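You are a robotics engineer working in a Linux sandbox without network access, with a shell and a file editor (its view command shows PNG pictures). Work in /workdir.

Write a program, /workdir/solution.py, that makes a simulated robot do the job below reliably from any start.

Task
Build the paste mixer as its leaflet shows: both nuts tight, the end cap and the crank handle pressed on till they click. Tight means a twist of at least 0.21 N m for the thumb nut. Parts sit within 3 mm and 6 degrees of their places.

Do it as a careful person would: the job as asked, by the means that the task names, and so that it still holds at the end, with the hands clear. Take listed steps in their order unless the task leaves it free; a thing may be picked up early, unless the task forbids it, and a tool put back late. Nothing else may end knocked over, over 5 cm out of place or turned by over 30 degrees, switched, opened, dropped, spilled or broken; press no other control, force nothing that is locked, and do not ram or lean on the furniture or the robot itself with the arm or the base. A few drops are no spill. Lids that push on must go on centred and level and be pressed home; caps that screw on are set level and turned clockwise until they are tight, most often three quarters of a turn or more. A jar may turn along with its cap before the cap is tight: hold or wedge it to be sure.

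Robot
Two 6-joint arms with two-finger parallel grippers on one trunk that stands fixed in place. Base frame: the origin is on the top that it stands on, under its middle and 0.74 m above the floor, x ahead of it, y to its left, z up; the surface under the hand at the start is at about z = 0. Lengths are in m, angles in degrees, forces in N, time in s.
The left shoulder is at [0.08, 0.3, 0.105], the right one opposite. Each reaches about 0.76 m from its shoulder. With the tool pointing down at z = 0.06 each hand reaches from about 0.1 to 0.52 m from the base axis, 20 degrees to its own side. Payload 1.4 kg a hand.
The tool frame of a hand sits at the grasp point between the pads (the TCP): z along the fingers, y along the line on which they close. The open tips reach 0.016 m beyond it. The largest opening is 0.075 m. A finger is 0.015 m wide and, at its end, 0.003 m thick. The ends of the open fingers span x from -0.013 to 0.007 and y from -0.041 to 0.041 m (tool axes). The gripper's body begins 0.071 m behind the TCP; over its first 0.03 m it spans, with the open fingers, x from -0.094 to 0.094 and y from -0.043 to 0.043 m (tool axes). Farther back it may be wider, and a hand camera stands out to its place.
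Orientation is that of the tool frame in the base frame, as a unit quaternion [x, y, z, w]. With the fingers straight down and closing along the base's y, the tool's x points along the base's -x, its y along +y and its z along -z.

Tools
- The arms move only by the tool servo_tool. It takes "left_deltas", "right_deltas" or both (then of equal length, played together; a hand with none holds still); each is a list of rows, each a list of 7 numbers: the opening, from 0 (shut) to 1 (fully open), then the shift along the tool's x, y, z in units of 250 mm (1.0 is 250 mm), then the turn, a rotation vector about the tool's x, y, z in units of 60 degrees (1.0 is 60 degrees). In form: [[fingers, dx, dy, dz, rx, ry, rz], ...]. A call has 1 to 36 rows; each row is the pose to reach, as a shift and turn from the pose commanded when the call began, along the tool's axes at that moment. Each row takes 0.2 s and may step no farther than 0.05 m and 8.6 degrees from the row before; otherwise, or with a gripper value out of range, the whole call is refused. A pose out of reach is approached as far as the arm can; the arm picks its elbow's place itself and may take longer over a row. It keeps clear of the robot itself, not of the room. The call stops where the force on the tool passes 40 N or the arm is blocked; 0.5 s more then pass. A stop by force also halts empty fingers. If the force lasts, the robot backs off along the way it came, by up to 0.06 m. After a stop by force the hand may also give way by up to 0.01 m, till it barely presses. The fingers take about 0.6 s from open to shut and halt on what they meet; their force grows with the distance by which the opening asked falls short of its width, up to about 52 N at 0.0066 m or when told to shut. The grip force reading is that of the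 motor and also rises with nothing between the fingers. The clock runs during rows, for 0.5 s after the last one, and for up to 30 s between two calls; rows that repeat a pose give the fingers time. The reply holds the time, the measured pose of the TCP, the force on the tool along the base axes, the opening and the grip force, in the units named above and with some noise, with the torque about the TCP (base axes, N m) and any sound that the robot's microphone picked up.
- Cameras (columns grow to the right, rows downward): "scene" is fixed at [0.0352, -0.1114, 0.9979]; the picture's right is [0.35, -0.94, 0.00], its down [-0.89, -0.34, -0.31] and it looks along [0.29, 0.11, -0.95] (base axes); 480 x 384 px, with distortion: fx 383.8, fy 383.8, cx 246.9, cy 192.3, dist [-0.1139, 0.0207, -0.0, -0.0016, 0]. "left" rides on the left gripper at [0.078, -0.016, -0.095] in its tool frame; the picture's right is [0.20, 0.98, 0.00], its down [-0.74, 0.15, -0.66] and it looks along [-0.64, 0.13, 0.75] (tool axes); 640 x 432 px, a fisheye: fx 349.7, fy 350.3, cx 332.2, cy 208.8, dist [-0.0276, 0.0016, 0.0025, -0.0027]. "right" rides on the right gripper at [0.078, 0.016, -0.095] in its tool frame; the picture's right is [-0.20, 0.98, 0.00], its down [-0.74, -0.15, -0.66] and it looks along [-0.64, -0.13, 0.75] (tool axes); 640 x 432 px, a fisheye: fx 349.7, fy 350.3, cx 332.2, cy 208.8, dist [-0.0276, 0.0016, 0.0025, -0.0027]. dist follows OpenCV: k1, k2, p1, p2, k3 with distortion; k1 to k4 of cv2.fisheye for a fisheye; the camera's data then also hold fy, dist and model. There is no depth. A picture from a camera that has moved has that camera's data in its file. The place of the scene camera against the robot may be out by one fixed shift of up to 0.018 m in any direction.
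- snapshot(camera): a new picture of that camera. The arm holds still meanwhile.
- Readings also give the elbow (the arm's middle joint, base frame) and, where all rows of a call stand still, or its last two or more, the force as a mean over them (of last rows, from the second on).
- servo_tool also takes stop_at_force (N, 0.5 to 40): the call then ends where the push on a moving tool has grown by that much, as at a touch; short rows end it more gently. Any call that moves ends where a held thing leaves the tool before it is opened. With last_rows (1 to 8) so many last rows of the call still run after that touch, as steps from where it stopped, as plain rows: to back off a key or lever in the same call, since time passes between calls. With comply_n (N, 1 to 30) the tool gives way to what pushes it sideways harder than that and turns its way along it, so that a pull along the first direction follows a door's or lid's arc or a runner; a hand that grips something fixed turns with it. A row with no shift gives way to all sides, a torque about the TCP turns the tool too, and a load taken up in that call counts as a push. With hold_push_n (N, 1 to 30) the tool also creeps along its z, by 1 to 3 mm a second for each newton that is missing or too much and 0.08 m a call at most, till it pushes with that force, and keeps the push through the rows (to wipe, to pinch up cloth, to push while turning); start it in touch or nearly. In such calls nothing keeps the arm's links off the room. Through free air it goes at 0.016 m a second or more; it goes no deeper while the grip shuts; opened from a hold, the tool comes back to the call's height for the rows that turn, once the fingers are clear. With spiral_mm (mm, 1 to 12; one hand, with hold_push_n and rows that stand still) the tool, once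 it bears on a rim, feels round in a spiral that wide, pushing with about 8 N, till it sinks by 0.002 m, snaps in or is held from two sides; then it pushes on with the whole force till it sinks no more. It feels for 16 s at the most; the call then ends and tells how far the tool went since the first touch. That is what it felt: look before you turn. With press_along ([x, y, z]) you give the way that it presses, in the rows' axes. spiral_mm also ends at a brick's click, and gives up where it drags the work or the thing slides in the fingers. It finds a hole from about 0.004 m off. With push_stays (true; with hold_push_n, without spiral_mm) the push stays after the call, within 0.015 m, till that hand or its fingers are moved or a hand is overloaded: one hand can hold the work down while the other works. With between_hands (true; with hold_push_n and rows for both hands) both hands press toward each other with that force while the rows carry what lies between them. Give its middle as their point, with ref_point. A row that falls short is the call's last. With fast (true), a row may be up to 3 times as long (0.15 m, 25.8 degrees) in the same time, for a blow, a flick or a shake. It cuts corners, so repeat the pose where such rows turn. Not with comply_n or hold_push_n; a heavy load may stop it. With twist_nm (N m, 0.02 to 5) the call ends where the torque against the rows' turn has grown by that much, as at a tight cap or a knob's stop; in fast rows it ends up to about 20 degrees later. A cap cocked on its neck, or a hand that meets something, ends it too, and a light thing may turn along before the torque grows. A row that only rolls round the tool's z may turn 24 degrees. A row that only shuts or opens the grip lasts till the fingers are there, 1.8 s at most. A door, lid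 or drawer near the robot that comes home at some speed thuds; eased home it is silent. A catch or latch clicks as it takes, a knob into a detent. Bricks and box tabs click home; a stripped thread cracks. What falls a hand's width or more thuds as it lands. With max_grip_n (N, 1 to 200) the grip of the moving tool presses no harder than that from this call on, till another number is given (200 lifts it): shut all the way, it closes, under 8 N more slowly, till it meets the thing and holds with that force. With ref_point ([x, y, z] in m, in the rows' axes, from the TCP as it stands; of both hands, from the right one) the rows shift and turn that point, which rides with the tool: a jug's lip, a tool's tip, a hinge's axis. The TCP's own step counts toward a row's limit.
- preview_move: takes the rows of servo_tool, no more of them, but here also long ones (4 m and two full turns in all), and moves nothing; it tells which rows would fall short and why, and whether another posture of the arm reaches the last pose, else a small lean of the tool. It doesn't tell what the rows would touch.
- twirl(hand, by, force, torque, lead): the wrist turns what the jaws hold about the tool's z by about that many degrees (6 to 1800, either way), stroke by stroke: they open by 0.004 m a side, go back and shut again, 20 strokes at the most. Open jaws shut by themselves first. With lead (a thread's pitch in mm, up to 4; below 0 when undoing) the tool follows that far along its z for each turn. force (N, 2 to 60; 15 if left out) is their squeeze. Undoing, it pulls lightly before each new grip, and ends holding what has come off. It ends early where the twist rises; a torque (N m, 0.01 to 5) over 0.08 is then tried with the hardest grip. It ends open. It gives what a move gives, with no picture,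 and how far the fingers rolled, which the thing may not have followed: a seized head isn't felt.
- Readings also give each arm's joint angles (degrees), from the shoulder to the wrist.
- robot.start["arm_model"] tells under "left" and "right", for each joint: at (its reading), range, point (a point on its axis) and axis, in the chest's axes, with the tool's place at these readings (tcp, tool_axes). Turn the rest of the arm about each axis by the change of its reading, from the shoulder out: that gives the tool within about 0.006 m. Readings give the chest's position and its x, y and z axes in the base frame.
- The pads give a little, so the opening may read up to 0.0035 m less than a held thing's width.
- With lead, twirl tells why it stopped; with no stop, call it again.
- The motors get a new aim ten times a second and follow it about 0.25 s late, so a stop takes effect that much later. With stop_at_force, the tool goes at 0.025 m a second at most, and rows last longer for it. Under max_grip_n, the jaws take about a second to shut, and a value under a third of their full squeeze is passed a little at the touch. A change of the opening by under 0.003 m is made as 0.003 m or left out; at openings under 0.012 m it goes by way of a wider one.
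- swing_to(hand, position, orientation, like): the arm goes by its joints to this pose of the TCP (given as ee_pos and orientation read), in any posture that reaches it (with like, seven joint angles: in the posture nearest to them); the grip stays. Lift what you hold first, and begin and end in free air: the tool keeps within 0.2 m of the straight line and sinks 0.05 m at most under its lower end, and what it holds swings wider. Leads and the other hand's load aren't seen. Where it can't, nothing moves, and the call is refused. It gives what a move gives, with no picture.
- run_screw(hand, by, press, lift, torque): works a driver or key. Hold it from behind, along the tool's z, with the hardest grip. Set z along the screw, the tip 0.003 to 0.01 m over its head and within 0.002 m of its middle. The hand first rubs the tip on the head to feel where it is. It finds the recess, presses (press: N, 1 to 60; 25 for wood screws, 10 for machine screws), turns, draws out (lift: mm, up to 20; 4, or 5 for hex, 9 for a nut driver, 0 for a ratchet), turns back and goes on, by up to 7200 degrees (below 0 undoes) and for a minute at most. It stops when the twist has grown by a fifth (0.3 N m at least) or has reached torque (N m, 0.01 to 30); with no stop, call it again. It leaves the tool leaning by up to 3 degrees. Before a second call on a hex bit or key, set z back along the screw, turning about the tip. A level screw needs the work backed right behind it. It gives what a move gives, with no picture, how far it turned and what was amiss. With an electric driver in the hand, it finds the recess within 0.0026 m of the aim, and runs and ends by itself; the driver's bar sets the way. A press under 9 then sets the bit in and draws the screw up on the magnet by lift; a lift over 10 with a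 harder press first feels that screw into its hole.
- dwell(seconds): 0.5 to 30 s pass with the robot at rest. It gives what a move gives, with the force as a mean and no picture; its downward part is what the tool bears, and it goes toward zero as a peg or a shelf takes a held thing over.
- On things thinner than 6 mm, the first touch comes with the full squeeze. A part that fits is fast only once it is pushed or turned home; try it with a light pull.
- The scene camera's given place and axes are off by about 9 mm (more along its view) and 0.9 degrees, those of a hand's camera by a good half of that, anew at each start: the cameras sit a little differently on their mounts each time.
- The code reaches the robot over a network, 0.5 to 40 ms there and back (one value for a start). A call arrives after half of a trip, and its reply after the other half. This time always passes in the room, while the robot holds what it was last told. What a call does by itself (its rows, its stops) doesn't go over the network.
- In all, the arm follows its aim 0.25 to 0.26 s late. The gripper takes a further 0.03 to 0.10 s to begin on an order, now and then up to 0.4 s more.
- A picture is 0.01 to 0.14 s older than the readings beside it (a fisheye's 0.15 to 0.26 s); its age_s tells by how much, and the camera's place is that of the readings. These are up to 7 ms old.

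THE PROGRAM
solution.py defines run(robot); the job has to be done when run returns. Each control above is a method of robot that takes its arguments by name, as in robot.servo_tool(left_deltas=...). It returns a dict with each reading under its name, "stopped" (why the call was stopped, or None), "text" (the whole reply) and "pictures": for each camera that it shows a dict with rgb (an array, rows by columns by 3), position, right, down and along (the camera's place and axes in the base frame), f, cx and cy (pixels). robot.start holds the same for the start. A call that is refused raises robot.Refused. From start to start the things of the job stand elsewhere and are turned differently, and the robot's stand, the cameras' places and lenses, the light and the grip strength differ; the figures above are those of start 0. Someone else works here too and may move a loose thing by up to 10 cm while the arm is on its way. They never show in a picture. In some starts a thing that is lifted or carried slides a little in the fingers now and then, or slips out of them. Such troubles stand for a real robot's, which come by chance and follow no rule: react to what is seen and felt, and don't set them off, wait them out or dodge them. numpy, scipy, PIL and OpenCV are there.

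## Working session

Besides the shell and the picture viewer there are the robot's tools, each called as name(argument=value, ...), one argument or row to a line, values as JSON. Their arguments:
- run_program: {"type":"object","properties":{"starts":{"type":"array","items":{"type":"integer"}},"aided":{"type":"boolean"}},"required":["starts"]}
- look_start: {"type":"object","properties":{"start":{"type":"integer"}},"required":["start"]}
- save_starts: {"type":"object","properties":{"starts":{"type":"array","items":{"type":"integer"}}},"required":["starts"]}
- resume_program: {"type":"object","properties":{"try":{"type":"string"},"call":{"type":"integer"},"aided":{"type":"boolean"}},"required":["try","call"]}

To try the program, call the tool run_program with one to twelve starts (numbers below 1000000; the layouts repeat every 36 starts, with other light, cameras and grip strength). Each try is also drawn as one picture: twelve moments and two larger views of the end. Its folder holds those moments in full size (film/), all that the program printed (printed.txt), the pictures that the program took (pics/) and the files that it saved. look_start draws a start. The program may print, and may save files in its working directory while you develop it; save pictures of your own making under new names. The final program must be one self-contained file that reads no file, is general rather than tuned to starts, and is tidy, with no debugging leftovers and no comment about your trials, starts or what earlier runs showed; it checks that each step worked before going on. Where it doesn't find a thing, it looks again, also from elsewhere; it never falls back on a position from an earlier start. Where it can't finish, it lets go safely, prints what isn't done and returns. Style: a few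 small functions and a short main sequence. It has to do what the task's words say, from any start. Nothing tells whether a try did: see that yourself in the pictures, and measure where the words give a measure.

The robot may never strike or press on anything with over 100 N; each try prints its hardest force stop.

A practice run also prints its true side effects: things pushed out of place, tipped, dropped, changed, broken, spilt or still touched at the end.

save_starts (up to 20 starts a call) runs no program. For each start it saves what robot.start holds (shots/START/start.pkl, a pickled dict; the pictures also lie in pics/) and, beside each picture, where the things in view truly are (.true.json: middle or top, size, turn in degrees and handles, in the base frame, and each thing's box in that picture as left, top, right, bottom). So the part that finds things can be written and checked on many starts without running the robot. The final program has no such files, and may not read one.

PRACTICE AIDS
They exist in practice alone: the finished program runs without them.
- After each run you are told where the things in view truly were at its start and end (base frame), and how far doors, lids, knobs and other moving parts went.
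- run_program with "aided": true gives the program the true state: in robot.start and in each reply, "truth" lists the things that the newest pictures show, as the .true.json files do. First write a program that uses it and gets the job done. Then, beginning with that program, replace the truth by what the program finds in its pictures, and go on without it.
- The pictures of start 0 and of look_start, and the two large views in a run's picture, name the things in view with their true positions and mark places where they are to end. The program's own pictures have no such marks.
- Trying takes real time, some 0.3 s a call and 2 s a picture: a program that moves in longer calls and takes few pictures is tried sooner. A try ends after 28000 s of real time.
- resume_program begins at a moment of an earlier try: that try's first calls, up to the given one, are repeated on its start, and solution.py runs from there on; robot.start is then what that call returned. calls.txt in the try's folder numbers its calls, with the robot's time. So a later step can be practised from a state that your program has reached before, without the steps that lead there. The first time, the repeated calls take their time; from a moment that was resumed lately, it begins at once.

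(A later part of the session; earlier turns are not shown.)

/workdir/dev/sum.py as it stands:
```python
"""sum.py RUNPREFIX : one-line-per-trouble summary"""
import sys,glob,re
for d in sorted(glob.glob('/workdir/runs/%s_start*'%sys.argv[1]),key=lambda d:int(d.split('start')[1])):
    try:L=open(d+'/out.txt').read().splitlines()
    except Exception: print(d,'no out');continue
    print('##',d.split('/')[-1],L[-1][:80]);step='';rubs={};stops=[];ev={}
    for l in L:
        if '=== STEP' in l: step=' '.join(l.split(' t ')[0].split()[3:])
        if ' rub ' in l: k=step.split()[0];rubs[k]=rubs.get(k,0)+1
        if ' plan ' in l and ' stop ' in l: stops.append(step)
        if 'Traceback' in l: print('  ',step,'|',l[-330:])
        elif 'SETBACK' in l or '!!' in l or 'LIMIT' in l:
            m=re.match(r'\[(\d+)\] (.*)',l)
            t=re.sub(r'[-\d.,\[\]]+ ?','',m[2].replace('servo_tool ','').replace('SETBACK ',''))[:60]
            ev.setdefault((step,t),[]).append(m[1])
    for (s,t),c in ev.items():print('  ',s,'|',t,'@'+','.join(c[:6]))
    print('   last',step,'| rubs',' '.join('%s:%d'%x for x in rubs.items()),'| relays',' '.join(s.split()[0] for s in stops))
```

run_program(
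  starts=[90,74,80,81,82,83,84,85,86,87],
  aided=true,
)

```text
start 90: the program ran to its end; ended at 1444 s after 1288 calls; force stops 0; side effects: none; picture: runs/035_start90/film.png
truly, at the start (base frame, m): mixer base middle [0.355, 0.33, 0.066], turned -90.0 degrees; mixer bowl middle [0.15, 0.49, 0.024], turned 24.0 degrees; gear deck middle [0.368, 0.609, 0.025], turned -80.0 degrees; gear cover middle [0.449, 0.624, 0.015], turned -80.0 degrees; long sleeve middle [0.236, 0.121, 0.028], turned -56.0 degrees; short sleeve middle [0.34, 0.126, 0.015], turned 169.0 degrees; beater middle [0.11, 0.163, 0.013], turned 65.0 degrees; small gear middle [0.099, 0.061, 0.01], turned -19.0 degrees; long sleeve middle [0.275, 0.51, 0.028], turned -133.0 degrees; short sleeve middle [0.26, 0.443, 0.015], turned 79.0 degrees; beater middle [0.584, 0.063, 0.013], turned -40.0 degrees; small gear middle [0.236, 0.316, 0.01], turned -113.0 degrees; bush middle [0.319, 0.081, 0.004], turned -35.0 degrees; drive gear middle [0.283, 0.001, 0.035], turned -63.0 degrees; crank arm middle [0.487, 0.408, 0.015], turned 138.0 degrees; thumb nut middle [0.226, 0.242, 0.007], turned -15.0 degrees
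truly, at the end (base frame, m): mixer base middle [0.355, 0.33, 0.066], turned -90.0 degrees; mixer bowl middle [0.353, 0.33, 0.04], turned 54.0 degrees; gear deck middle [0.355, 0.33, 0.085], turned -90.0 degrees; gear cover middle [0.355, 0.33, 0.11], turned -90.0 degrees; long sleeve middle [0.355, 0.226, 0.044], turned 94.0 degrees; short sleeve middle [0.354, 0.226, 0.093], turned 124.0 degrees; beater middle [0.355, 0.349, 0.064], turned 90.0 degrees; small gear middle [0.355, 0.35, 0.095], turned 90.0 degrees; long sleeve middle [0.355, 0.434, 0.044], turned -149.0 degrees; short sleeve middle [0.355, 0.434, 0.093], turned 19.0 degrees; beater middle [0.356, 0.312, 0.064], turned 45.0 degrees; small gear middle [0.356, 0.312, 0.095], turned -135.0 degrees; drive gear middle [0.355, 0.267, 0.121], turned 1.0 degrees; crank arm middle [0.354, 0.244, 0.148], turned -89.0 degrees; thumb nut middle [0.355, 0.226, 0.12], turned 21.0 degrees; crank handle middle [0.355, 0.22, 0.156], turned -22.0 degrees
Setback: the cover sits badly in the fingers
Setback: slip
Setback: slip
The paste mixer is built.

start 74: the program ran to its end; ended at 1193 s after 1032 calls; force stops 0; side effects: none; picture: runs/035_start74/film.png
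truly, at the start (base frame, m): mixer base middle [0.305, 0.13, 0.066], turned -90.0 degrees; mixer bowl middle [0.183, 0.349, 0.024], turned -96.0 degrees; gear deck middle [0.339, 0.414, 0.025], turned -87.0 degrees; gear cover middle [0.421, 0.419, 0.015], turned -87.0 degrees; long sleeve middle [0.121, 0.129, 0.028], turned -154.0 degrees; short sleeve middle [0.221, 0.446, 0.015], turned -25.0 degrees; beater middle [0.43, 0.162, 0.013], turned 128.0 degrees; small gear middle [0.346, -0.179, 0.01], turned 94.0 degrees; long sleeve middle [0.405, 0.245, 0.028], turned -35.0 degrees; beater middle [0.439, 0.006, 0.013], turned -170.0 degrees; small gear middle [0.376, -0.32, 0.01], turned 131.0 degrees; bush middle [0.538, -0.142, 0.004], turned 5.0 degrees; drive gear middle [0.225, -0.063, 0.035], turned -101.0 degrees; crank arm middle [0.116, -0.053, 0.015], turned -149.0 degrees; thumb nut middle [0.33, -0.122, 0.007], turned -102.0 degrees; thumb nut middle [0.17, 0.039, 0.007], turned -28.0 degrees
truly, at the end (base frame, m): 
Setback: slip
Setback: no grip reaches the nut
Setback: no grip reaches the nut
Setback: no grip reaches the nut
Setback: no grip reaches the nut
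Not done: the nut and all that follows it.

start 80: the program ran to its end; ended at 917 s after 840 calls; force stops 0; side effects: none; picture: runs/035_start80/film.png
truly, at the start (base frame, m): mixer base middle [0.355, 0.03, 0.066], turned -90.0 degrees; mixer bowl middle [0.224, 0.305, 0.024], turned 85.0 degrees; gear deck middle [0.39, 0.315, 0.025], turned -93.0 degrees; gear cover middle [0.471, 0.31, 0.015], turned -93.0 degrees; long sleeve middle [0.46, 0.154, 0.028], turned -96.0 degrees; short sleeve middle [0.218, 0.095, 0.015], turned -10.0 degrees; beater middle [0.372, -0.212, 0.013], turned 158.0 degrees; small gear middle [0.329, -0.364, 0.01], turned 64.0 degrees; long sleeve middle [0.232, -0.036, 0.028], turned 10.0 degrees; short sleeve middle [0.362, -0.298, 0.015], turned 57.0 degrees; beater middle [0.117, -0.129, 0.013], turned 93.0 degrees; small gear middle [0.561, -0.223, 0.01], turned 59.0 degrees; bush middle [0.223, 0.199, 0.004], turned -11.0 degrees; drive gear middle [0.214, -0.406, 0.035], turned -122.0 degrees; crank arm middle [0.166, -0.053, 0.015], turned 8.0 degrees; thumb nut middle [0.496, -0.005, 0.007], turned -20.0 degrees
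truly, at the end (base frame, m): mixer base middle [0.355, 0.03, 0.066], turned -90.0 degrees; mixer bowl middle [0.354, 0.03, 0.04], turned -35.0 degrees; gear deck middle [0.355, 0.03, 0.085], turned -90.0 degrees; gear cover middle [0.355, 0.031, 0.111], turned -90.0 degrees; long sleeve middle [0.355, 0.134, 0.044], turned -94.0 degrees; short sleeve middle [0.355, 0.134, 0.093], turned -9.0 degrees; beater middle [0.355, 0.049, 0.064], turned 119.0 degrees; small gear middle [0.355, 0.049, 0.096], turned 119.0 degrees; long sleeve middle [0.355, -0.074, 0.044], turned 10.0 degrees; short sleeve middle [0.355, -0.074, 0.093], turned 133.0 degrees; beater middle [0.355, 0.012, 0.064], turned 135.0 degrees; small gear middle [0.355, 0.012, 0.096], turned 45.0 degrees; bush middle [0.355, -0.031, 0.082], turned -40.0 degrees; drive gear middle [0.355, -0.031, 0.121], turned -89.0 degrees; crank arm middle [0.166, -0.053, 0.015], turned 8.0 degrees; thumb nut middle [0.495, 0.027, 0.007], turned 156.0 degrees
Setback: slip
Setback: no grip reaches the nut
Setback: no grip reaches the nut
Setback: no grip reaches the nut
Setback: no grip reaches the nut
Not done: the nut and all that follows it.

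start 81: the program ran to its end; ended at 994 s after 856 calls; force stops 0; side effects: none; picture: runs/035_start81/film.png
truly, at the start (base frame, m): mixer base middle [0.353, 0.135, 0.066], turned -89.0 degrees; mixer bowl middle [0.246, 0.358, 0.024], turned 14.0 degrees; gear deck middle [0.395, 0.437, 0.025], turned -85.0 degrees; gear cover middle [0.477, 0.444, 0.015], turned -85.0 degrees; long sleeve middle [0.162, 0.05, 0.028], turned 100.0 degrees; short sleeve middle [0.507, 0.029, 0.015], turned 170.0 degrees; beater middle [0.227, 0.107, 0.013], turned -4.0 degrees; small gear middle [0.198, -0.045, 0.01], turned 69.0 degrees; long sleeve middle [0.101, 0.073, 0.028], turned -173.0 degrees; short sleeve middle [0.49, 0.217, 0.015], turned -72.0 degrees; beater middle [0.492, -0.255, 0.013], turned 117.0 degrees; small gear middle [0.229, 0.234, 0.01], turned -179.0 degrees; bush middle [0.324, -0.164, 0.004], turned -96.0 degrees; drive gear middle [0.336, -0.078, 0.035], turned 47.0 degrees; crank arm middle [0.26, -0.133, 0.015], turned -74.0 degrees; thumb nut middle [0.119, 0.177, 0.007], turned -101.0 degrees
truly, at the end (base frame, m): mixer base middle [0.353, 0.135, 0.066], turned -89.0 degrees; mixer bowl middle [0.354, 0.134, 0.04], turned -122.0 degrees; gear deck middle [0.354, 0.135, 0.085], turned -89.0 degrees; gear cover middle [0.354, 0.135, 0.111], turned -89.0 degrees; long sleeve middle [0.352, 0.239, 0.044], turned 131.0 degrees; short sleeve middle [0.355, 0.031, 0.093], turned 141.0 degrees; beater middle [0.354, 0.153, 0.064], turned 91.0 degrees; small gear middle [0.355, 0.153, 0.096], turned 91.0 degrees; long sleeve middle [0.356, 0.031, 0.044], turned -36.0 degrees; beater middle [0.355, 0.116, 0.064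], turned 76.0 degrees; small gear middle [0.355, 0.117, 0.096], turned 166.0 degrees; drive gear middle [0.355, 0.074, 0.121], turned 91.0 degrees; crank arm middle [0.26, -0.133, 0.015], turned -74.0 degrees; thumb nut middle [0.274, 0.125, 0.007], turned -12.0 degrees; thumb nut middle [0.195, -0.128, 0.007], turned 129.0 degrees; crank handle middle [0.552, -0.144, 0.011], turned -157.0 degrees
Setback: slip
Setback: no grip reaches the nut
Setback: no grip reaches the nut
Setback: the nut was not where it had been seen
Setback: no grip reaches the nut
Not done: the nut and all that follows it.

start 82: the program ran to its end; ended at 1330 s after 1171 calls; force stops 0; side effects: none; picture: runs/035_start82/film.png
truly, at the start (base frame, m): mixer base middle [0.348, -0.193, 0.066], turned 89.0 degrees; mixer bowl middle [0.162, 0.143, 0.024], turned -72.0 degrees; gear deck middle [0.418, 0.215, 0.025], turned -90.0 degrees; gear cover middle [0.5, 0.214, 0.015], turned -90.0 degrees; long sleeve middle [0.483, -0.172, 0.028], turned -163.0 degrees; short sleeve middle [0.228, -0.201, 0.015], turned -37.0 degrees; beater middle [0.375, -0.421, 0.013], turned 113.0 degrees; small gear middle [0.307, -0.506, 0.01], turned -88.0 degrees; long sleeve middle [0.326, 0.11, 0.028], turned -31.0 degrees; short sleeve middle [0.17, 0.034, 0.015], turned -158.0 degrees; beater middle [0.214, -0.441, 0.013], turned -117.0 degrees; small gear middle [0.302, -0.431, 0.01], turned 175.0 degrees; bush middle [0.346, 0.069, 0.004], turned -81.0 degrees; drive gear middle [0.082, -0.062, 0.035], turned -103.0 degrees; crank arm middle [0.547, -0.383, 0.015], turned 147.0 degrees; thumb nut middle [0.357, -0.002, 0.007], turned 66.0 degrees
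truly, at the end (base frame, m): mixer base middle [0.348, -0.193, 0.066], turned 89.0 degrees; mixer bowl middle [0.348, -0.197, 0.04], turned -104.0 degrees; gear deck middle [0.348, -0.193, 0.085], turned -91.0 degrees; gear cover middle [0.348, -0.193, 0.111], turned -91.0 degrees; long sleeve middle [0.351, -0.09, 0.044], turned -164.0 degrees; short sleeve middle [0.351, -0.09, 0.093], turned -38.0 degrees; beater middle [0.349, -0.175, 0.064], turned 88.0 degrees; small gear middle [0.349, -0.174, 0.096], turned -2.0 degrees; long sleeve middle [0.346, -0.298, 0.044], turned -66.0 degrees; short sleeve middle [0.346, -0.297, 0.093], turned 96.0 degrees; beater middle [0.347, -0.211, 0.064], turned 103.0 degrees; small gear middle [0.347, -0.211, 0.096], turned -77.0 degrees; drive gear middle [0.347, -0.254, 0.121], turned -91.0 degrees; crank arm middle [0.547, -0.383, 0.015], turned 147.0 degrees; thumb nut middle [0.519, 0.105, 0.007], turned 6.0 degrees; thumb nut middle [0.239, -0.094, 0.007], turned 165.0 degrees
Setback: the deck sits badly in the fingers
Setback: the deck sits badly in the fingers
Setback: slip
Setback: the nut is nowhere to be seen
Setback: the nut was not where it had been seen
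Setback: the nut was not where it had been seen
Setback: the nut was not where it had been seen
Not done: the nut and all that follows it.

start 83: the program ran to its end; ended at 1292 s after 1091 calls; force stops 0; side effects: none; picture: runs/035_start83/film.png
truly, at the start (base frame, m): mixer base middle [0.31, 0.037, 0.066], turned 91.0 degrees; mixer bowl middle [0.202, 0.34, 0.024], turned 48.0 degrees; gear deck middle [0.414, 0.304, 0.025], turned -91.0 degrees; gear cover middle [0.496, 0.303, 0.015], turned -91.0 degrees; long sleeve middle [0.285, 0.222, 0.028], turned 124.0 degrees; short sleeve middle [0.163, -0.038, 0.015], turned -132.0 degrees; beater middle [0.329, -0.194, 0.013], turned 76.0 degrees; small gear middle [0.137, -0.161, 0.01], turned -16.0 degrees; long sleeve middle [0.419, -0.03, 0.028], turned -11.0 degrees; short sleeve middle [0.143, 0.104, 0.015], turned -26.0 degrees; beater middle [0.465, 0.124, 0.013], turned 9.0 degrees; small gear middle [0.384, -0.314, 0.01], turned -168.0 degrees; bush middle [0.305, -0.344, 0.004], turned 101.0 degrees; drive gear middle [0.251, -0.263, 0.035], turned 178.0 degrees; crank arm middle [0.545, -0.198, 0.015], turned -174.0 degrees; thumb nut middle [0.32, -0.14, 0.007], turned 0.0 degrees
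truly, at the end (base frame, m): 
Setback: slip
Setback: slip
Setback: no grip reaches the nut
Setback: no grip reaches the nut
Setback: no grip reaches the nut
Setback: no grip reaches the nut
Not done: the nut and all that follows it.

start 84: the program ran to its end; ended at 1335 s after 1165 calls; force stops 0; side effects: none; picture: runs/035_start84/film.png
truly, at the start (base frame, m): mixer base middle [0.361, 0.081, 0.066], turned -92.0 degrees; mixer bowl middle [0.204, 0.352, 0.024], turned 0.0 degrees; gear deck middle [0.41, 0.376, 0.025], turned -86.0 degrees; gear cover middle [0.491, 0.383, 0.015], turned -86.0 degrees; long sleeve middle [0.139, -0.039, 0.028], turned 21.0 degrees; short sleeve middle [0.345, 0.378, 0.015], turned -15.0 degrees; beater middle [0.486, 0.094, 0.013], turned 137.0 degrees; small gear middle [0.363, -0.162, 0.01], turned 58.0 degrees; long sleeve middle [0.205, 0.201, 0.028], turned -160.0 degrees; short sleeve middle [0.291, -0.151, 0.015], turned 104.0 degrees; beater middle [0.261, -0.093, 0.013], turned 95.0 degrees; small gear middle [0.168, 0.117, 0.01], turned -77.0 degrees; bush middle [0.075, -0.007, 0.004], turned 63.0 degrees; drive gear middle [0.216, -0.251, 0.035], turned 61.0 degrees; crank arm middle [0.491, -0.041, 0.015], turned -11.0 degrees; thumb nut middle [0.246, 0.069, 0.007], turned 22.0 degrees
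truly, at the end (base frame, m): mixer base middle [0.42, 0.06, 0.066], turned -115.0 degrees; mixer bowl middle [0.421, 0.058, 0.04], turned -160.0 degrees; gear deck middle [0.421, 0.06, 0.085], turned -115.0 degrees; gear cover middle [0.421, 0.059, 0.11], turned -115.0 degrees; long sleeve middle [0.376, -0.034, 0.044], turned 12.0 degrees; beater middle [0.429, 0.076, 0.064], turned 59.0 degrees; small gear middle [0.429, 0.077, 0.095], turned 56.0 degrees; long sleeve middle [0.465, 0.154, 0.044], turned 129.0 degrees; short sleeve middle [0.376, -0.034, 0.093], turned 139.0 degrees; beater middle [0.413, 0.044, 0.064], turned 97.0 degrees; small gear middle [0.414, 0.043, 0.095], turned -84.0 degrees; bush middle [0.395, 0.005, 0.082], turned -157.0 degrees; drive gear middle [0.395, 0.005, 0.121], turned 158.0 degrees; crank arm middle [0.491, -0.041, 0.015], turned -11.0 degrees; thumb nut middle [0.465, 0.154, 0.12], turned 39.0 degrees; crank handle middle [0.241, -0.039, 0.011], turned 144.0 degrees
Setback: slip
Setback: the nut was not where it had been seen
Setback: slip
Setback: no grip reaches the nut
Setback: something is in the arm's way
Setback: stopped in row 9 (left hand): the held thing left the tool; the commanded pose is now the measured one
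Setback: the nut is nowhere to be seen
Not done: the nut and all that follows it.

start 85: the program ran to its end; ended at 894 s after 808 calls; force stops 0; side effects: none; picture: runs/035_start85/film.png
truly, at the start (base frame, m): mixer base middle [0.355, 0.23, 0.066], turned -90.0 degrees; mixer bowl middle [0.164, 0.482, 0.024], turned -29.0 degrees; gear deck middle [0.394, 0.606, 0.025], turned -110.0 degrees; gear cover middle [0.464, 0.505, 0.015], turned -103.0 degrees; long sleeve middle [0.163, 0.244, 0.028], turned -87.0 degrees; short sleeve middle [0.247, 0.262, 0.015], turned 29.0 degrees; beater middle [0.148, 0.004, 0.013], turned -145.0 degrees; small gear middle [0.33, -0.165, 0.01], turned -152.0 degrees; long sleeve middle [0.233, 0.337, 0.028], turned -61.0 degrees; short sleeve middle [0.134, -0.096, 0.015], turned 175.0 degrees; beater middle [0.247, 0.124, 0.013], turned -144.0 degrees; small gear middle [0.49, 0.171, 0.01], turned -43.0 degrees; bush middle [0.251, 0.028, 0.004], turned -113.0 degrees; drive gear middle [0.095, 0.12, 0.035], turned 16.0 degrees; crank arm middle [0.475, 0.275, 0.015], turned 113.0 degrees; thumb nut middle [0.382, 0.026, 0.007], turned -126.0 degrees
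truly, at the end (base frame, m): mixer base middle [0.355, 0.23, 0.066], turned -90.0 degrees; mixer bowl middle [0.354, 0.231, 0.04], turned 164.0 degrees; gear deck middle [0.356, 0.23, 0.085], turned -90.0 degrees; gear cover middle [0.355, 0.231, 0.111], turned -90.0 degrees; long sleeve middle [0.355, 0.126, 0.044], turned -103.0 degrees; short sleeve middle [0.355, 0.334, 0.093], turned 134.0 degrees; beater middle [0.356, 0.212, 0.064], turned 135.0 degrees; small gear middle [0.357, 0.248, 0.096], turned -120.0 degrees; long sleeve middle [0.355, 0.335, 0.044], turned 119.0 degrees; short sleeve middle [0.355, 0.126, 0.093], turned 175.0 degrees; beater middle [0.356, 0.248, 0.064], turned 150.0 degrees; small gear middle [0.355, 0.211, 0.096], turned 45.0 degrees; drive gear middle [0.355, 0.169, 0.121], turned 1.0 degrees; thumb nut middle [0.419, -0.037, 0.007], turned -162.0 degrees; thumb nut middle [0.258, -0.211, 0.007], turned 118.0 degrees; crank handle middle [0.17, 0.193, 0.011], turned 30.0 degrees
Setback: the nut was not where it had been seen
Setback: slip
Setback: no grip reaches the nut
Setback: no grip reaches the nut
Setback: no grip reaches the nut
Not done: the nut and all that follows it.

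start 86: the program ran to its end; ended at 1154 s after 991 calls; force stops 0; side effects: none; picture: runs/035_start86/film.png
truly, at the start (base frame, m): mixer base middle [0.298, 0.102, 0.066], turned -84.0 degrees; mixer bowl middle [0.236, 0.437, 0.024], turned 71.0 degrees; gear deck middle [0.397, 0.435, 0.025], turned -91.0 degrees; gear cover middle [0.479, 0.434, 0.015], turned -91.0 degrees; long sleeve middle [0.188, 0.171, 0.028], turned -163.0 degrees; short sleeve middle [0.233, 0.287, 0.015], turned 38.0 degrees; beater middle [0.429, -0.212, 0.013], turned -115.0 degrees; small gear middle [0.202, -0.089, 0.01], turned 31.0 degrees; long sleeve middle [0.18, 0.019, 0.028], turned -131.0 degrees; short sleeve middle [0.43, 0.178, 0.015], turned 36.0 degrees; beater middle [0.441, -0.031, 0.013], turned 104.0 degrees; small gear middle [0.363, -0.335, 0.01], turned 49.0 degrees; bush middle [0.221, -0.219, 0.004], turned -101.0 degrees; drive gear middle [0.089, -0.143, 0.035], turned -36.0 degrees; crank arm middle [0.462, 0.244, 0.015], turned -81.0 degrees; thumb nut middle [0.098, 0.051, 0.007], turned 67.0 degrees
truly, at the end (base frame, m): mixer base middle [0.298, 0.102, 0.066], turned -84.0 degrees; mixer bowl middle [0.297, 0.102, 0.04], turned 19.0 degrees; gear deck middle [0.298, 0.102, 0.085], turned -84.0 degrees; gear cover middle [0.297, 0.102, 0.11], turned -84.0 degrees; drive gear middle [0.304, 0.041, 0.121], turned 6.0 degrees; crank arm middle [0.462, 0.244, 0.015], turned -81.0 degrees; thumb nut middle [0.287, 0.206, 0.12], turned 67.0 degrees; thumb nut middle [0.361, -0.181, 0.007], turned -130.0 degrees; crank handle middle [0.436, 0.052, 0.011], turned -122.0 degrees; end cap middle [0.326, -0.133,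 0.007], turned 83.0 degrees; column middle [0.265, -0.435, 0.024], turned -90.0 degrees; boiler middle [0.27, -0.54, 0.033], turned -90.0 degrees; dome middle [0.365, -0.455, 0.029], turned -90.0 degrees; petal basket middle [0.375, -0.55, 0.025], turned -90.0 degrees; plate rest middle [0.437, 0.435, 0.006], turned -90.0 degrees; swan neck middle [0.465, -0.48, 0.058], turned -90.0 degrees
Setback: the beater was not where it had been seen
Setback: the small gear was not where it had been seen
Setback: slip
Setback: no grip reaches the nut
Setback: the nut was not where it had been seen
Setback: no grip reaches the nut
Setback: no grip reaches the nut
Not done: the nut and all that follows it.

start 87: the program ran to its end; ended at 972 s after 857 calls; force stops 0; side effects: none; picture: runs/035_start87/film.png
truly, at the start (base frame, m): mixer base middle [0.358, 0.134, 0.066], turned -85.0 degrees; mixer bowl middle [0.203, 0.421, 0.024], turned 174.0 degrees; gear deck middle [0.411, 0.423, 0.025], turned -86.0 degrees; gear cover middle [0.492, 0.429, 0.015], turned -86.0 degrees; long sleeve middle [0.22, 0.166, 0.028], turned -180.0 degrees; short sleeve middle [0.171, 0.06, 0.015], turned -91.0 degrees; beater middle [0.505, 0.19, 0.013], turned -73.0 degrees; small gear middle [0.059, -0.144, 0.01], turned -94.0 degrees; long sleeve middle [0.47, 0.075, 0.028], turned -24.0 degrees; short sleeve middle [0.261, -0.174, 0.015], turned -41.0 degrees; beater middle [0.292, -0.047, 0.013], turned 80.0 degrees; small gear middle [0.125, -0.06, 0.01], turned -90.0 degrees; drive gear middle [0.233, 0.087, 0.035], turned 26.0 degrees; crank arm middle [0.533, -0.152, 0.015], turned 99.0 degrees; thumb nut middle [0.252, -0.241, 0.007], turned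 75.0 degrees; thumb nut middle [0.497, -0.266, 0.007], turned -94.0 degrees
truly, at the end (base frame, m): mixer base middle [0.358, 0.134, 0.066], turned -85.0 degrees; mixer bowl middle [0.357, 0.133, 0.04], turned 30.0 degrees; gear deck middle [0.358, 0.134, 0.085], turned -85.0 degrees; gear cover middle [0.358, 0.134, 0.111], turned -85.0 degrees; beater middle [0.357, 0.152, 0.064], turned -179.0 degrees; small gear middle [0.356, 0.152, 0.096], turned 5.0 degrees; long sleeve middle [0.368, 0.03, 0.044], turned -64.0 degrees; small gear middle [0.36, 0.115, 0.096], turned -40.0 degrees; drive gear middle [0.364, 0.073, 0.121], turned 4.0 degrees; crank arm middle [0.533, -0.152, 0.015], turned 99.0 degrees; thumb nut middle [0.384, 0.002, 0.016], turned -74.0 degrees; thumb nut middle [0.497, -0.266, 0.007], turned -94.0 degrees; crank handle middle [0.427, -0.202, 0.011], turned 92.0 degrees; end cap middle [0.295, -0.299, 0.007], turned 137.0 degrees; column middle [0.265, -0.435, 0.024], turned -90.0 degrees; boiler middle [0.27, -0.54, 0.033], turned -90.0 degrees
Setback: slip
Setback: the nut is nowhere to be seen
Setback: the nut is nowhere to be seen
Setback: no grip reaches the nut
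Setback: the nut was not where it had been seen
Not done: the nut and all that follows it.
```

```bash
cd /workdir && cp -r src bak/src_035; python3 dev/sum.py 035 | grep -vE "heard''snap|slip @|TESTDROP|thud"; for d in runs/035_start*; do echo "# ${d:9}"; grep -E "TESTDROP|FOUND|TILTS" $d/out.txt | sed -E 's/\[ +/[/g; s/\.[0-9]//g' | cut -c1-150; done
```

```text
## 035_start74 [1032] END t 1192 real 1802 cpu 136
   14 nut | no grip reaches the nut @975,994,1012,1030
   last 14 nut | rubs 1:7 4:2 8:22 | relays 5
## 035_start80 [840] END t 916 real 1274 cpu 98
   13 nut | no grip reaches the nut @783,802,820,838
   last 13 nut | rubs 0:18 1:1 6:14 8:3 | relays 
## 035_start81 [856] END t 994 real 1313 cpu 161
   13 nut | no grip reaches the nut @796,810,854
   13 nut | the nut was not where it had been seen @836
   last 13 nut | rubs 1:1 5:11 | relays 6 13
## 035_start82 [1171] END t 1330 real 1750 cpu 129
   3 deck | the deck sits badly in the fingers @377,476
   13 nut | the nut is nowhere to be seen @1073
   13 nut | the nut was not where it had been seen @1128,1148,1169
   last 13 nut | rubs 3:68 5:10 | relays 3 5 6 13 13 13
## 035_start83 [1091] END t 1292 real 1801 cpu 163
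   14 nut | no grip reaches the nut @1034,1053,1071,1089
   last 14 nut | rubs 1:10 6:4 | relays 6 13
## 035_start84 [1165] END t 1335 real 1895 cpu 122
   14 nut | the nut was not where it had been seen @960
   14 nut | no grip reaches the nut @1010
   14 nut | something is in the arm's way @1030
   14 nut | !! stopped in row (left hand): the held thing left the tool; @1032
   14 nut | stopped in row (left hand): the held thing left the tool; th @1032
   14 nut | the nut is nowhere to be seen @1163
   last 14 nut | rubs 0:3 1:12 6:1 8:3 9:12 | relays 5 6
## 035_start85 [808] END t 894 real 1216 cpu 114
   13 nut | the nut was not where it had been seen @710
   13 nut | no grip reaches the nut @769,788,806
   last 13 nut | rubs  | relays 5
## 035_start86 [991] END t 1154 real 1558 cpu 128
   5 beater | the beater was not where it had been seen @407
   9 small gear | the small gear was not where it had been seen @615
   14 nut | no grip reaches the nut @925,971,989
   14 nut | the nut was not where it had been seen @953
   last 14 nut | rubs 4:1 | relays 5 5 14
## 035_start87 [857] END t 972 real 1311 cpu 101
   13 nut | the nut is nowhere to be seen @768,793
   13 nut | no grip reaches the nut @831
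   13 nut | the nut was not where it had been seen @855
   last 13 nut | rubs 3:2 6:1 12:6 | relays 5 13
## 035_start90 [1288] END t 1444 real 2278 cpu 135
   12 cover | the cover sits badly in the fingers @725
   last 17 handle | rubs 1:2 5:1 17:10 | relays 6 17 17
# start74
[941] !! TESTDROP nut at [233 33. 96]
[960] FOUND nut True [272 50 7. ] | err [39 21 -86. ] tilt 180/4
[975] FOUND nut True [273. 49 7. ] | err [40. 20 -86. ] tilt 180/4
[994] FOUND nut True [273. 50 7. ] | err [40. 21 -86. ] tilt 180/4
[1012] FOUND nut True [273 50 7. ] | err [40 21 -86. ] tilt 180/4
[1030] FOUND nut True [273 51 7. ] | err [40 22 -86. ] tilt 180/4
[1032] TILTS end bowl [0. -2. 40.] 0; drive gear [61. 0. 120.] 0;
# start80
[747] !! TESTDROP nut at [-6 108. 107]
[765] FOUND nut True [3 140 7] | err [0 0 0] tilt 180/180
[783] FOUND nut True [3 141. 7] | err [0 1. 0] tilt 180/180
[802] FOUND nut True [4. 140 7] | err [1. 0 0] tilt 180/180
[820] FOUND nut True [5. 139 7] | err [2. -0 0] tilt 180/180
[838] FOUND nut True [3 140 7] | err [0 0 0] tilt 180/180
[840] TILTS end bowl [0. -1. 40.] 0; drive gear [61. 0. 121.] 0;
# start81
[760] !! TESTDROP nut at [-80 -86 111]
[778] FOUND nut True [8 -78 7. ] | err [-0 0 0. ] tilt 180/180
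[796] FOUND nut True [8 -78 7. ] | err [-0 0 0. ] tilt 180/180
[810] FOUND nut True [115 15 30] | err [106 95 23] tilt 90/180
[836] FOUND nut True [8 -78 7. ] | err [-0 0 0. ] tilt 180/180
[854] FOUND nut True [7 -77 7. ] | err [-0 1 0. ] tilt 180/180
[856] TILTS end bowl [1. 1. 40.] 0; drive gear [61. 0 121. ] 0;
# start82
[402] FOUND deck True [-409 61 26] | err [-3. -4 1] tilt 1/0 dyaw 1
[507] FOUND deck True [-660. 132. 14] | err [-2 -5 1] tilt 0/0 dyaw 1
[1023] !! TESTDROP nut at [-122 13 163]
[1050] FOUND nut True [3 119 14] | err [304 -46 7] tilt 90/0
[1073] FOUND nut False [115 58 30] | err [416. -107. 23] tilt 90/0
[1091] FOUND nut True [200 164 14] | err [501 -0 7] tilt 90/0
[1128] FOUND nut True [206. 121 14] | err [507. -44 7] tilt 90/0
[1148] FOUND nut True [240 160 7. ] | err [541 -5 -0. ] tilt 0/0
[1169] FOUND nut True [1 117 7] | err [302 -47 0] tilt 180/0
[1171] TILTS end bowl [4. 0 40. ] 0; drive gear [61. 0 121. ] 0;
# start83
[834] !! TESTDROP nut at [62 67 195]
[852] FOUND nut True [81 217. 15] | err [0 0 0] tilt 90/90
[998] !! TESTDROP nut at [111. 0 156. ]
[1016] FOUND nut True [159 -6 7] | err [263 -7 -112] tilt 180/0
[1034] FOUND nut True [158 -6 7] | err [262 -7 -112] tilt 180/0
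[1053] FOUND nut True [159 -6 7] | err [263 -7 -112] tilt 180/0
[1071] FOUND nut True [159. -6 7] | err [263. -7 -112] tilt 180/0
[1089] FOUND nut True [159 -7. 7] | err [263 -7 -112] tilt 180/0
[1091] TILTS end bowl [0. 0. 40.] 0; drive gear [60. -0. 120.] 0;
# start84
[824] !! TESTDROP nut at [-25 -56 114]
[842] FOUND nut True [-51 -115 7. ] | err [-0 1 0. ] tilt 0/0
[960] FOUND nut True [281 181 7. ] | err [385 182 -113. ] tilt 0/0
[981] !! TESTDROP nut at [197. 129 102]
[992] FOUND nut True [-69 -31 30] | err [34 -31 -89] tilt 90/0
[1010] FOUND nut True [-104 0 120] | err [-0 1 0] tilt 0/0
[1163] FOUND nut False [-221 32 14] | err [-117 31 -105] tilt 91/0
[1165] TILTS end bowl [1 1 40. ] 0; drive gear [60 0 121. ] 0;
# start85
[710] FOUND nut True [161 -40 7] | err [0 -0 0] tilt 0/0
[732] !! TESTDROP nut at [171 17 241]
[751] FOUND nut True [267. 62 7] | err [-0. -1 0] tilt 180/180
[769] FOUND nut True [267 63. 7] | err [0 -1. 0] tilt 180/180
[788] FOUND nut True [267 62 7] | err [0 -1 0] tilt 180/180
[806] FOUND nut True [267 63 7] | err [0 -0 0] tilt 180/180
[808] TILTS end bowl [-1. -1. 40.] 0; drive gear [61. 0. 121.] 0;
# start86
[407] FOUND beater True [-161 63. 12] | err [-1. -1 -0] tilt 83/81 dyaw 10
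[615] FOUND small gear True [378 -30 9] | err [1 2 -0] tilt 0/0 dyaw 31
[887] !! TESTDROP nut at [115 19. 152]
[907] FOUND nut True [289 34 7] | err [394. 34 -112] tilt 180/0
[925] FOUND nut True [152 164 14] | err [257 164 -105] tilt 90/0
[953] FOUND nut True [289 35 7] | err [394 35 -112] tilt 180/0
[971] FOUND nut True [287 36 7] | err [392 36 -112] tilt 180/0
[989] FOUND nut True [288 36 7] | err [393. 36 -112] tilt 180/0
[991] TILTS end bowl [-0 -1. 40. ] 0; drive gear [61 -0 121. ] 0;
# start87
[749] !! TESTDROP nut at [152 19 135]
[768] FOUND nut False [118 100 14] | err [-15 86 -1] tilt 90/127
[793] FOUND nut False [129 13 14] | err [-4 -1. -1] tilt 90/127
[822] FOUND nut True [321 81 14] | err [-89 -22 7] tilt 90/0
[831] FOUND nut True [192 117. 14] | err [58 102 -1] tilt 90/127
[855] FOUND nut True [179 105 14] | err [46. 90 -1] tilt 90/127
[857] TILTS end bowl [0 -1 40. ] 0; drive gear [61 0 121. ] 0;
# start90
[754] FOUND cover True [-192 -124 4] | err [-0 -1 1] tilt 0/0 dyaw -1
[984] !! TESTDROP crank at [71 12 184]
[1018] FOUND crank True [-0 128. 10] | err [-1 1. -0] tilt 90/90 dyaw -0
[1158] !! TESTDROP handle at [205 -70. 99]
[1176] FOUND handle True [298 44 11] | -
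[1288] TILTS end bowl [0. -2. 40.] 0; drive gear [63. 0. 121.] 5; crank [86. -1. 148.] 5; handle [110. 0. 156.] 5;
```

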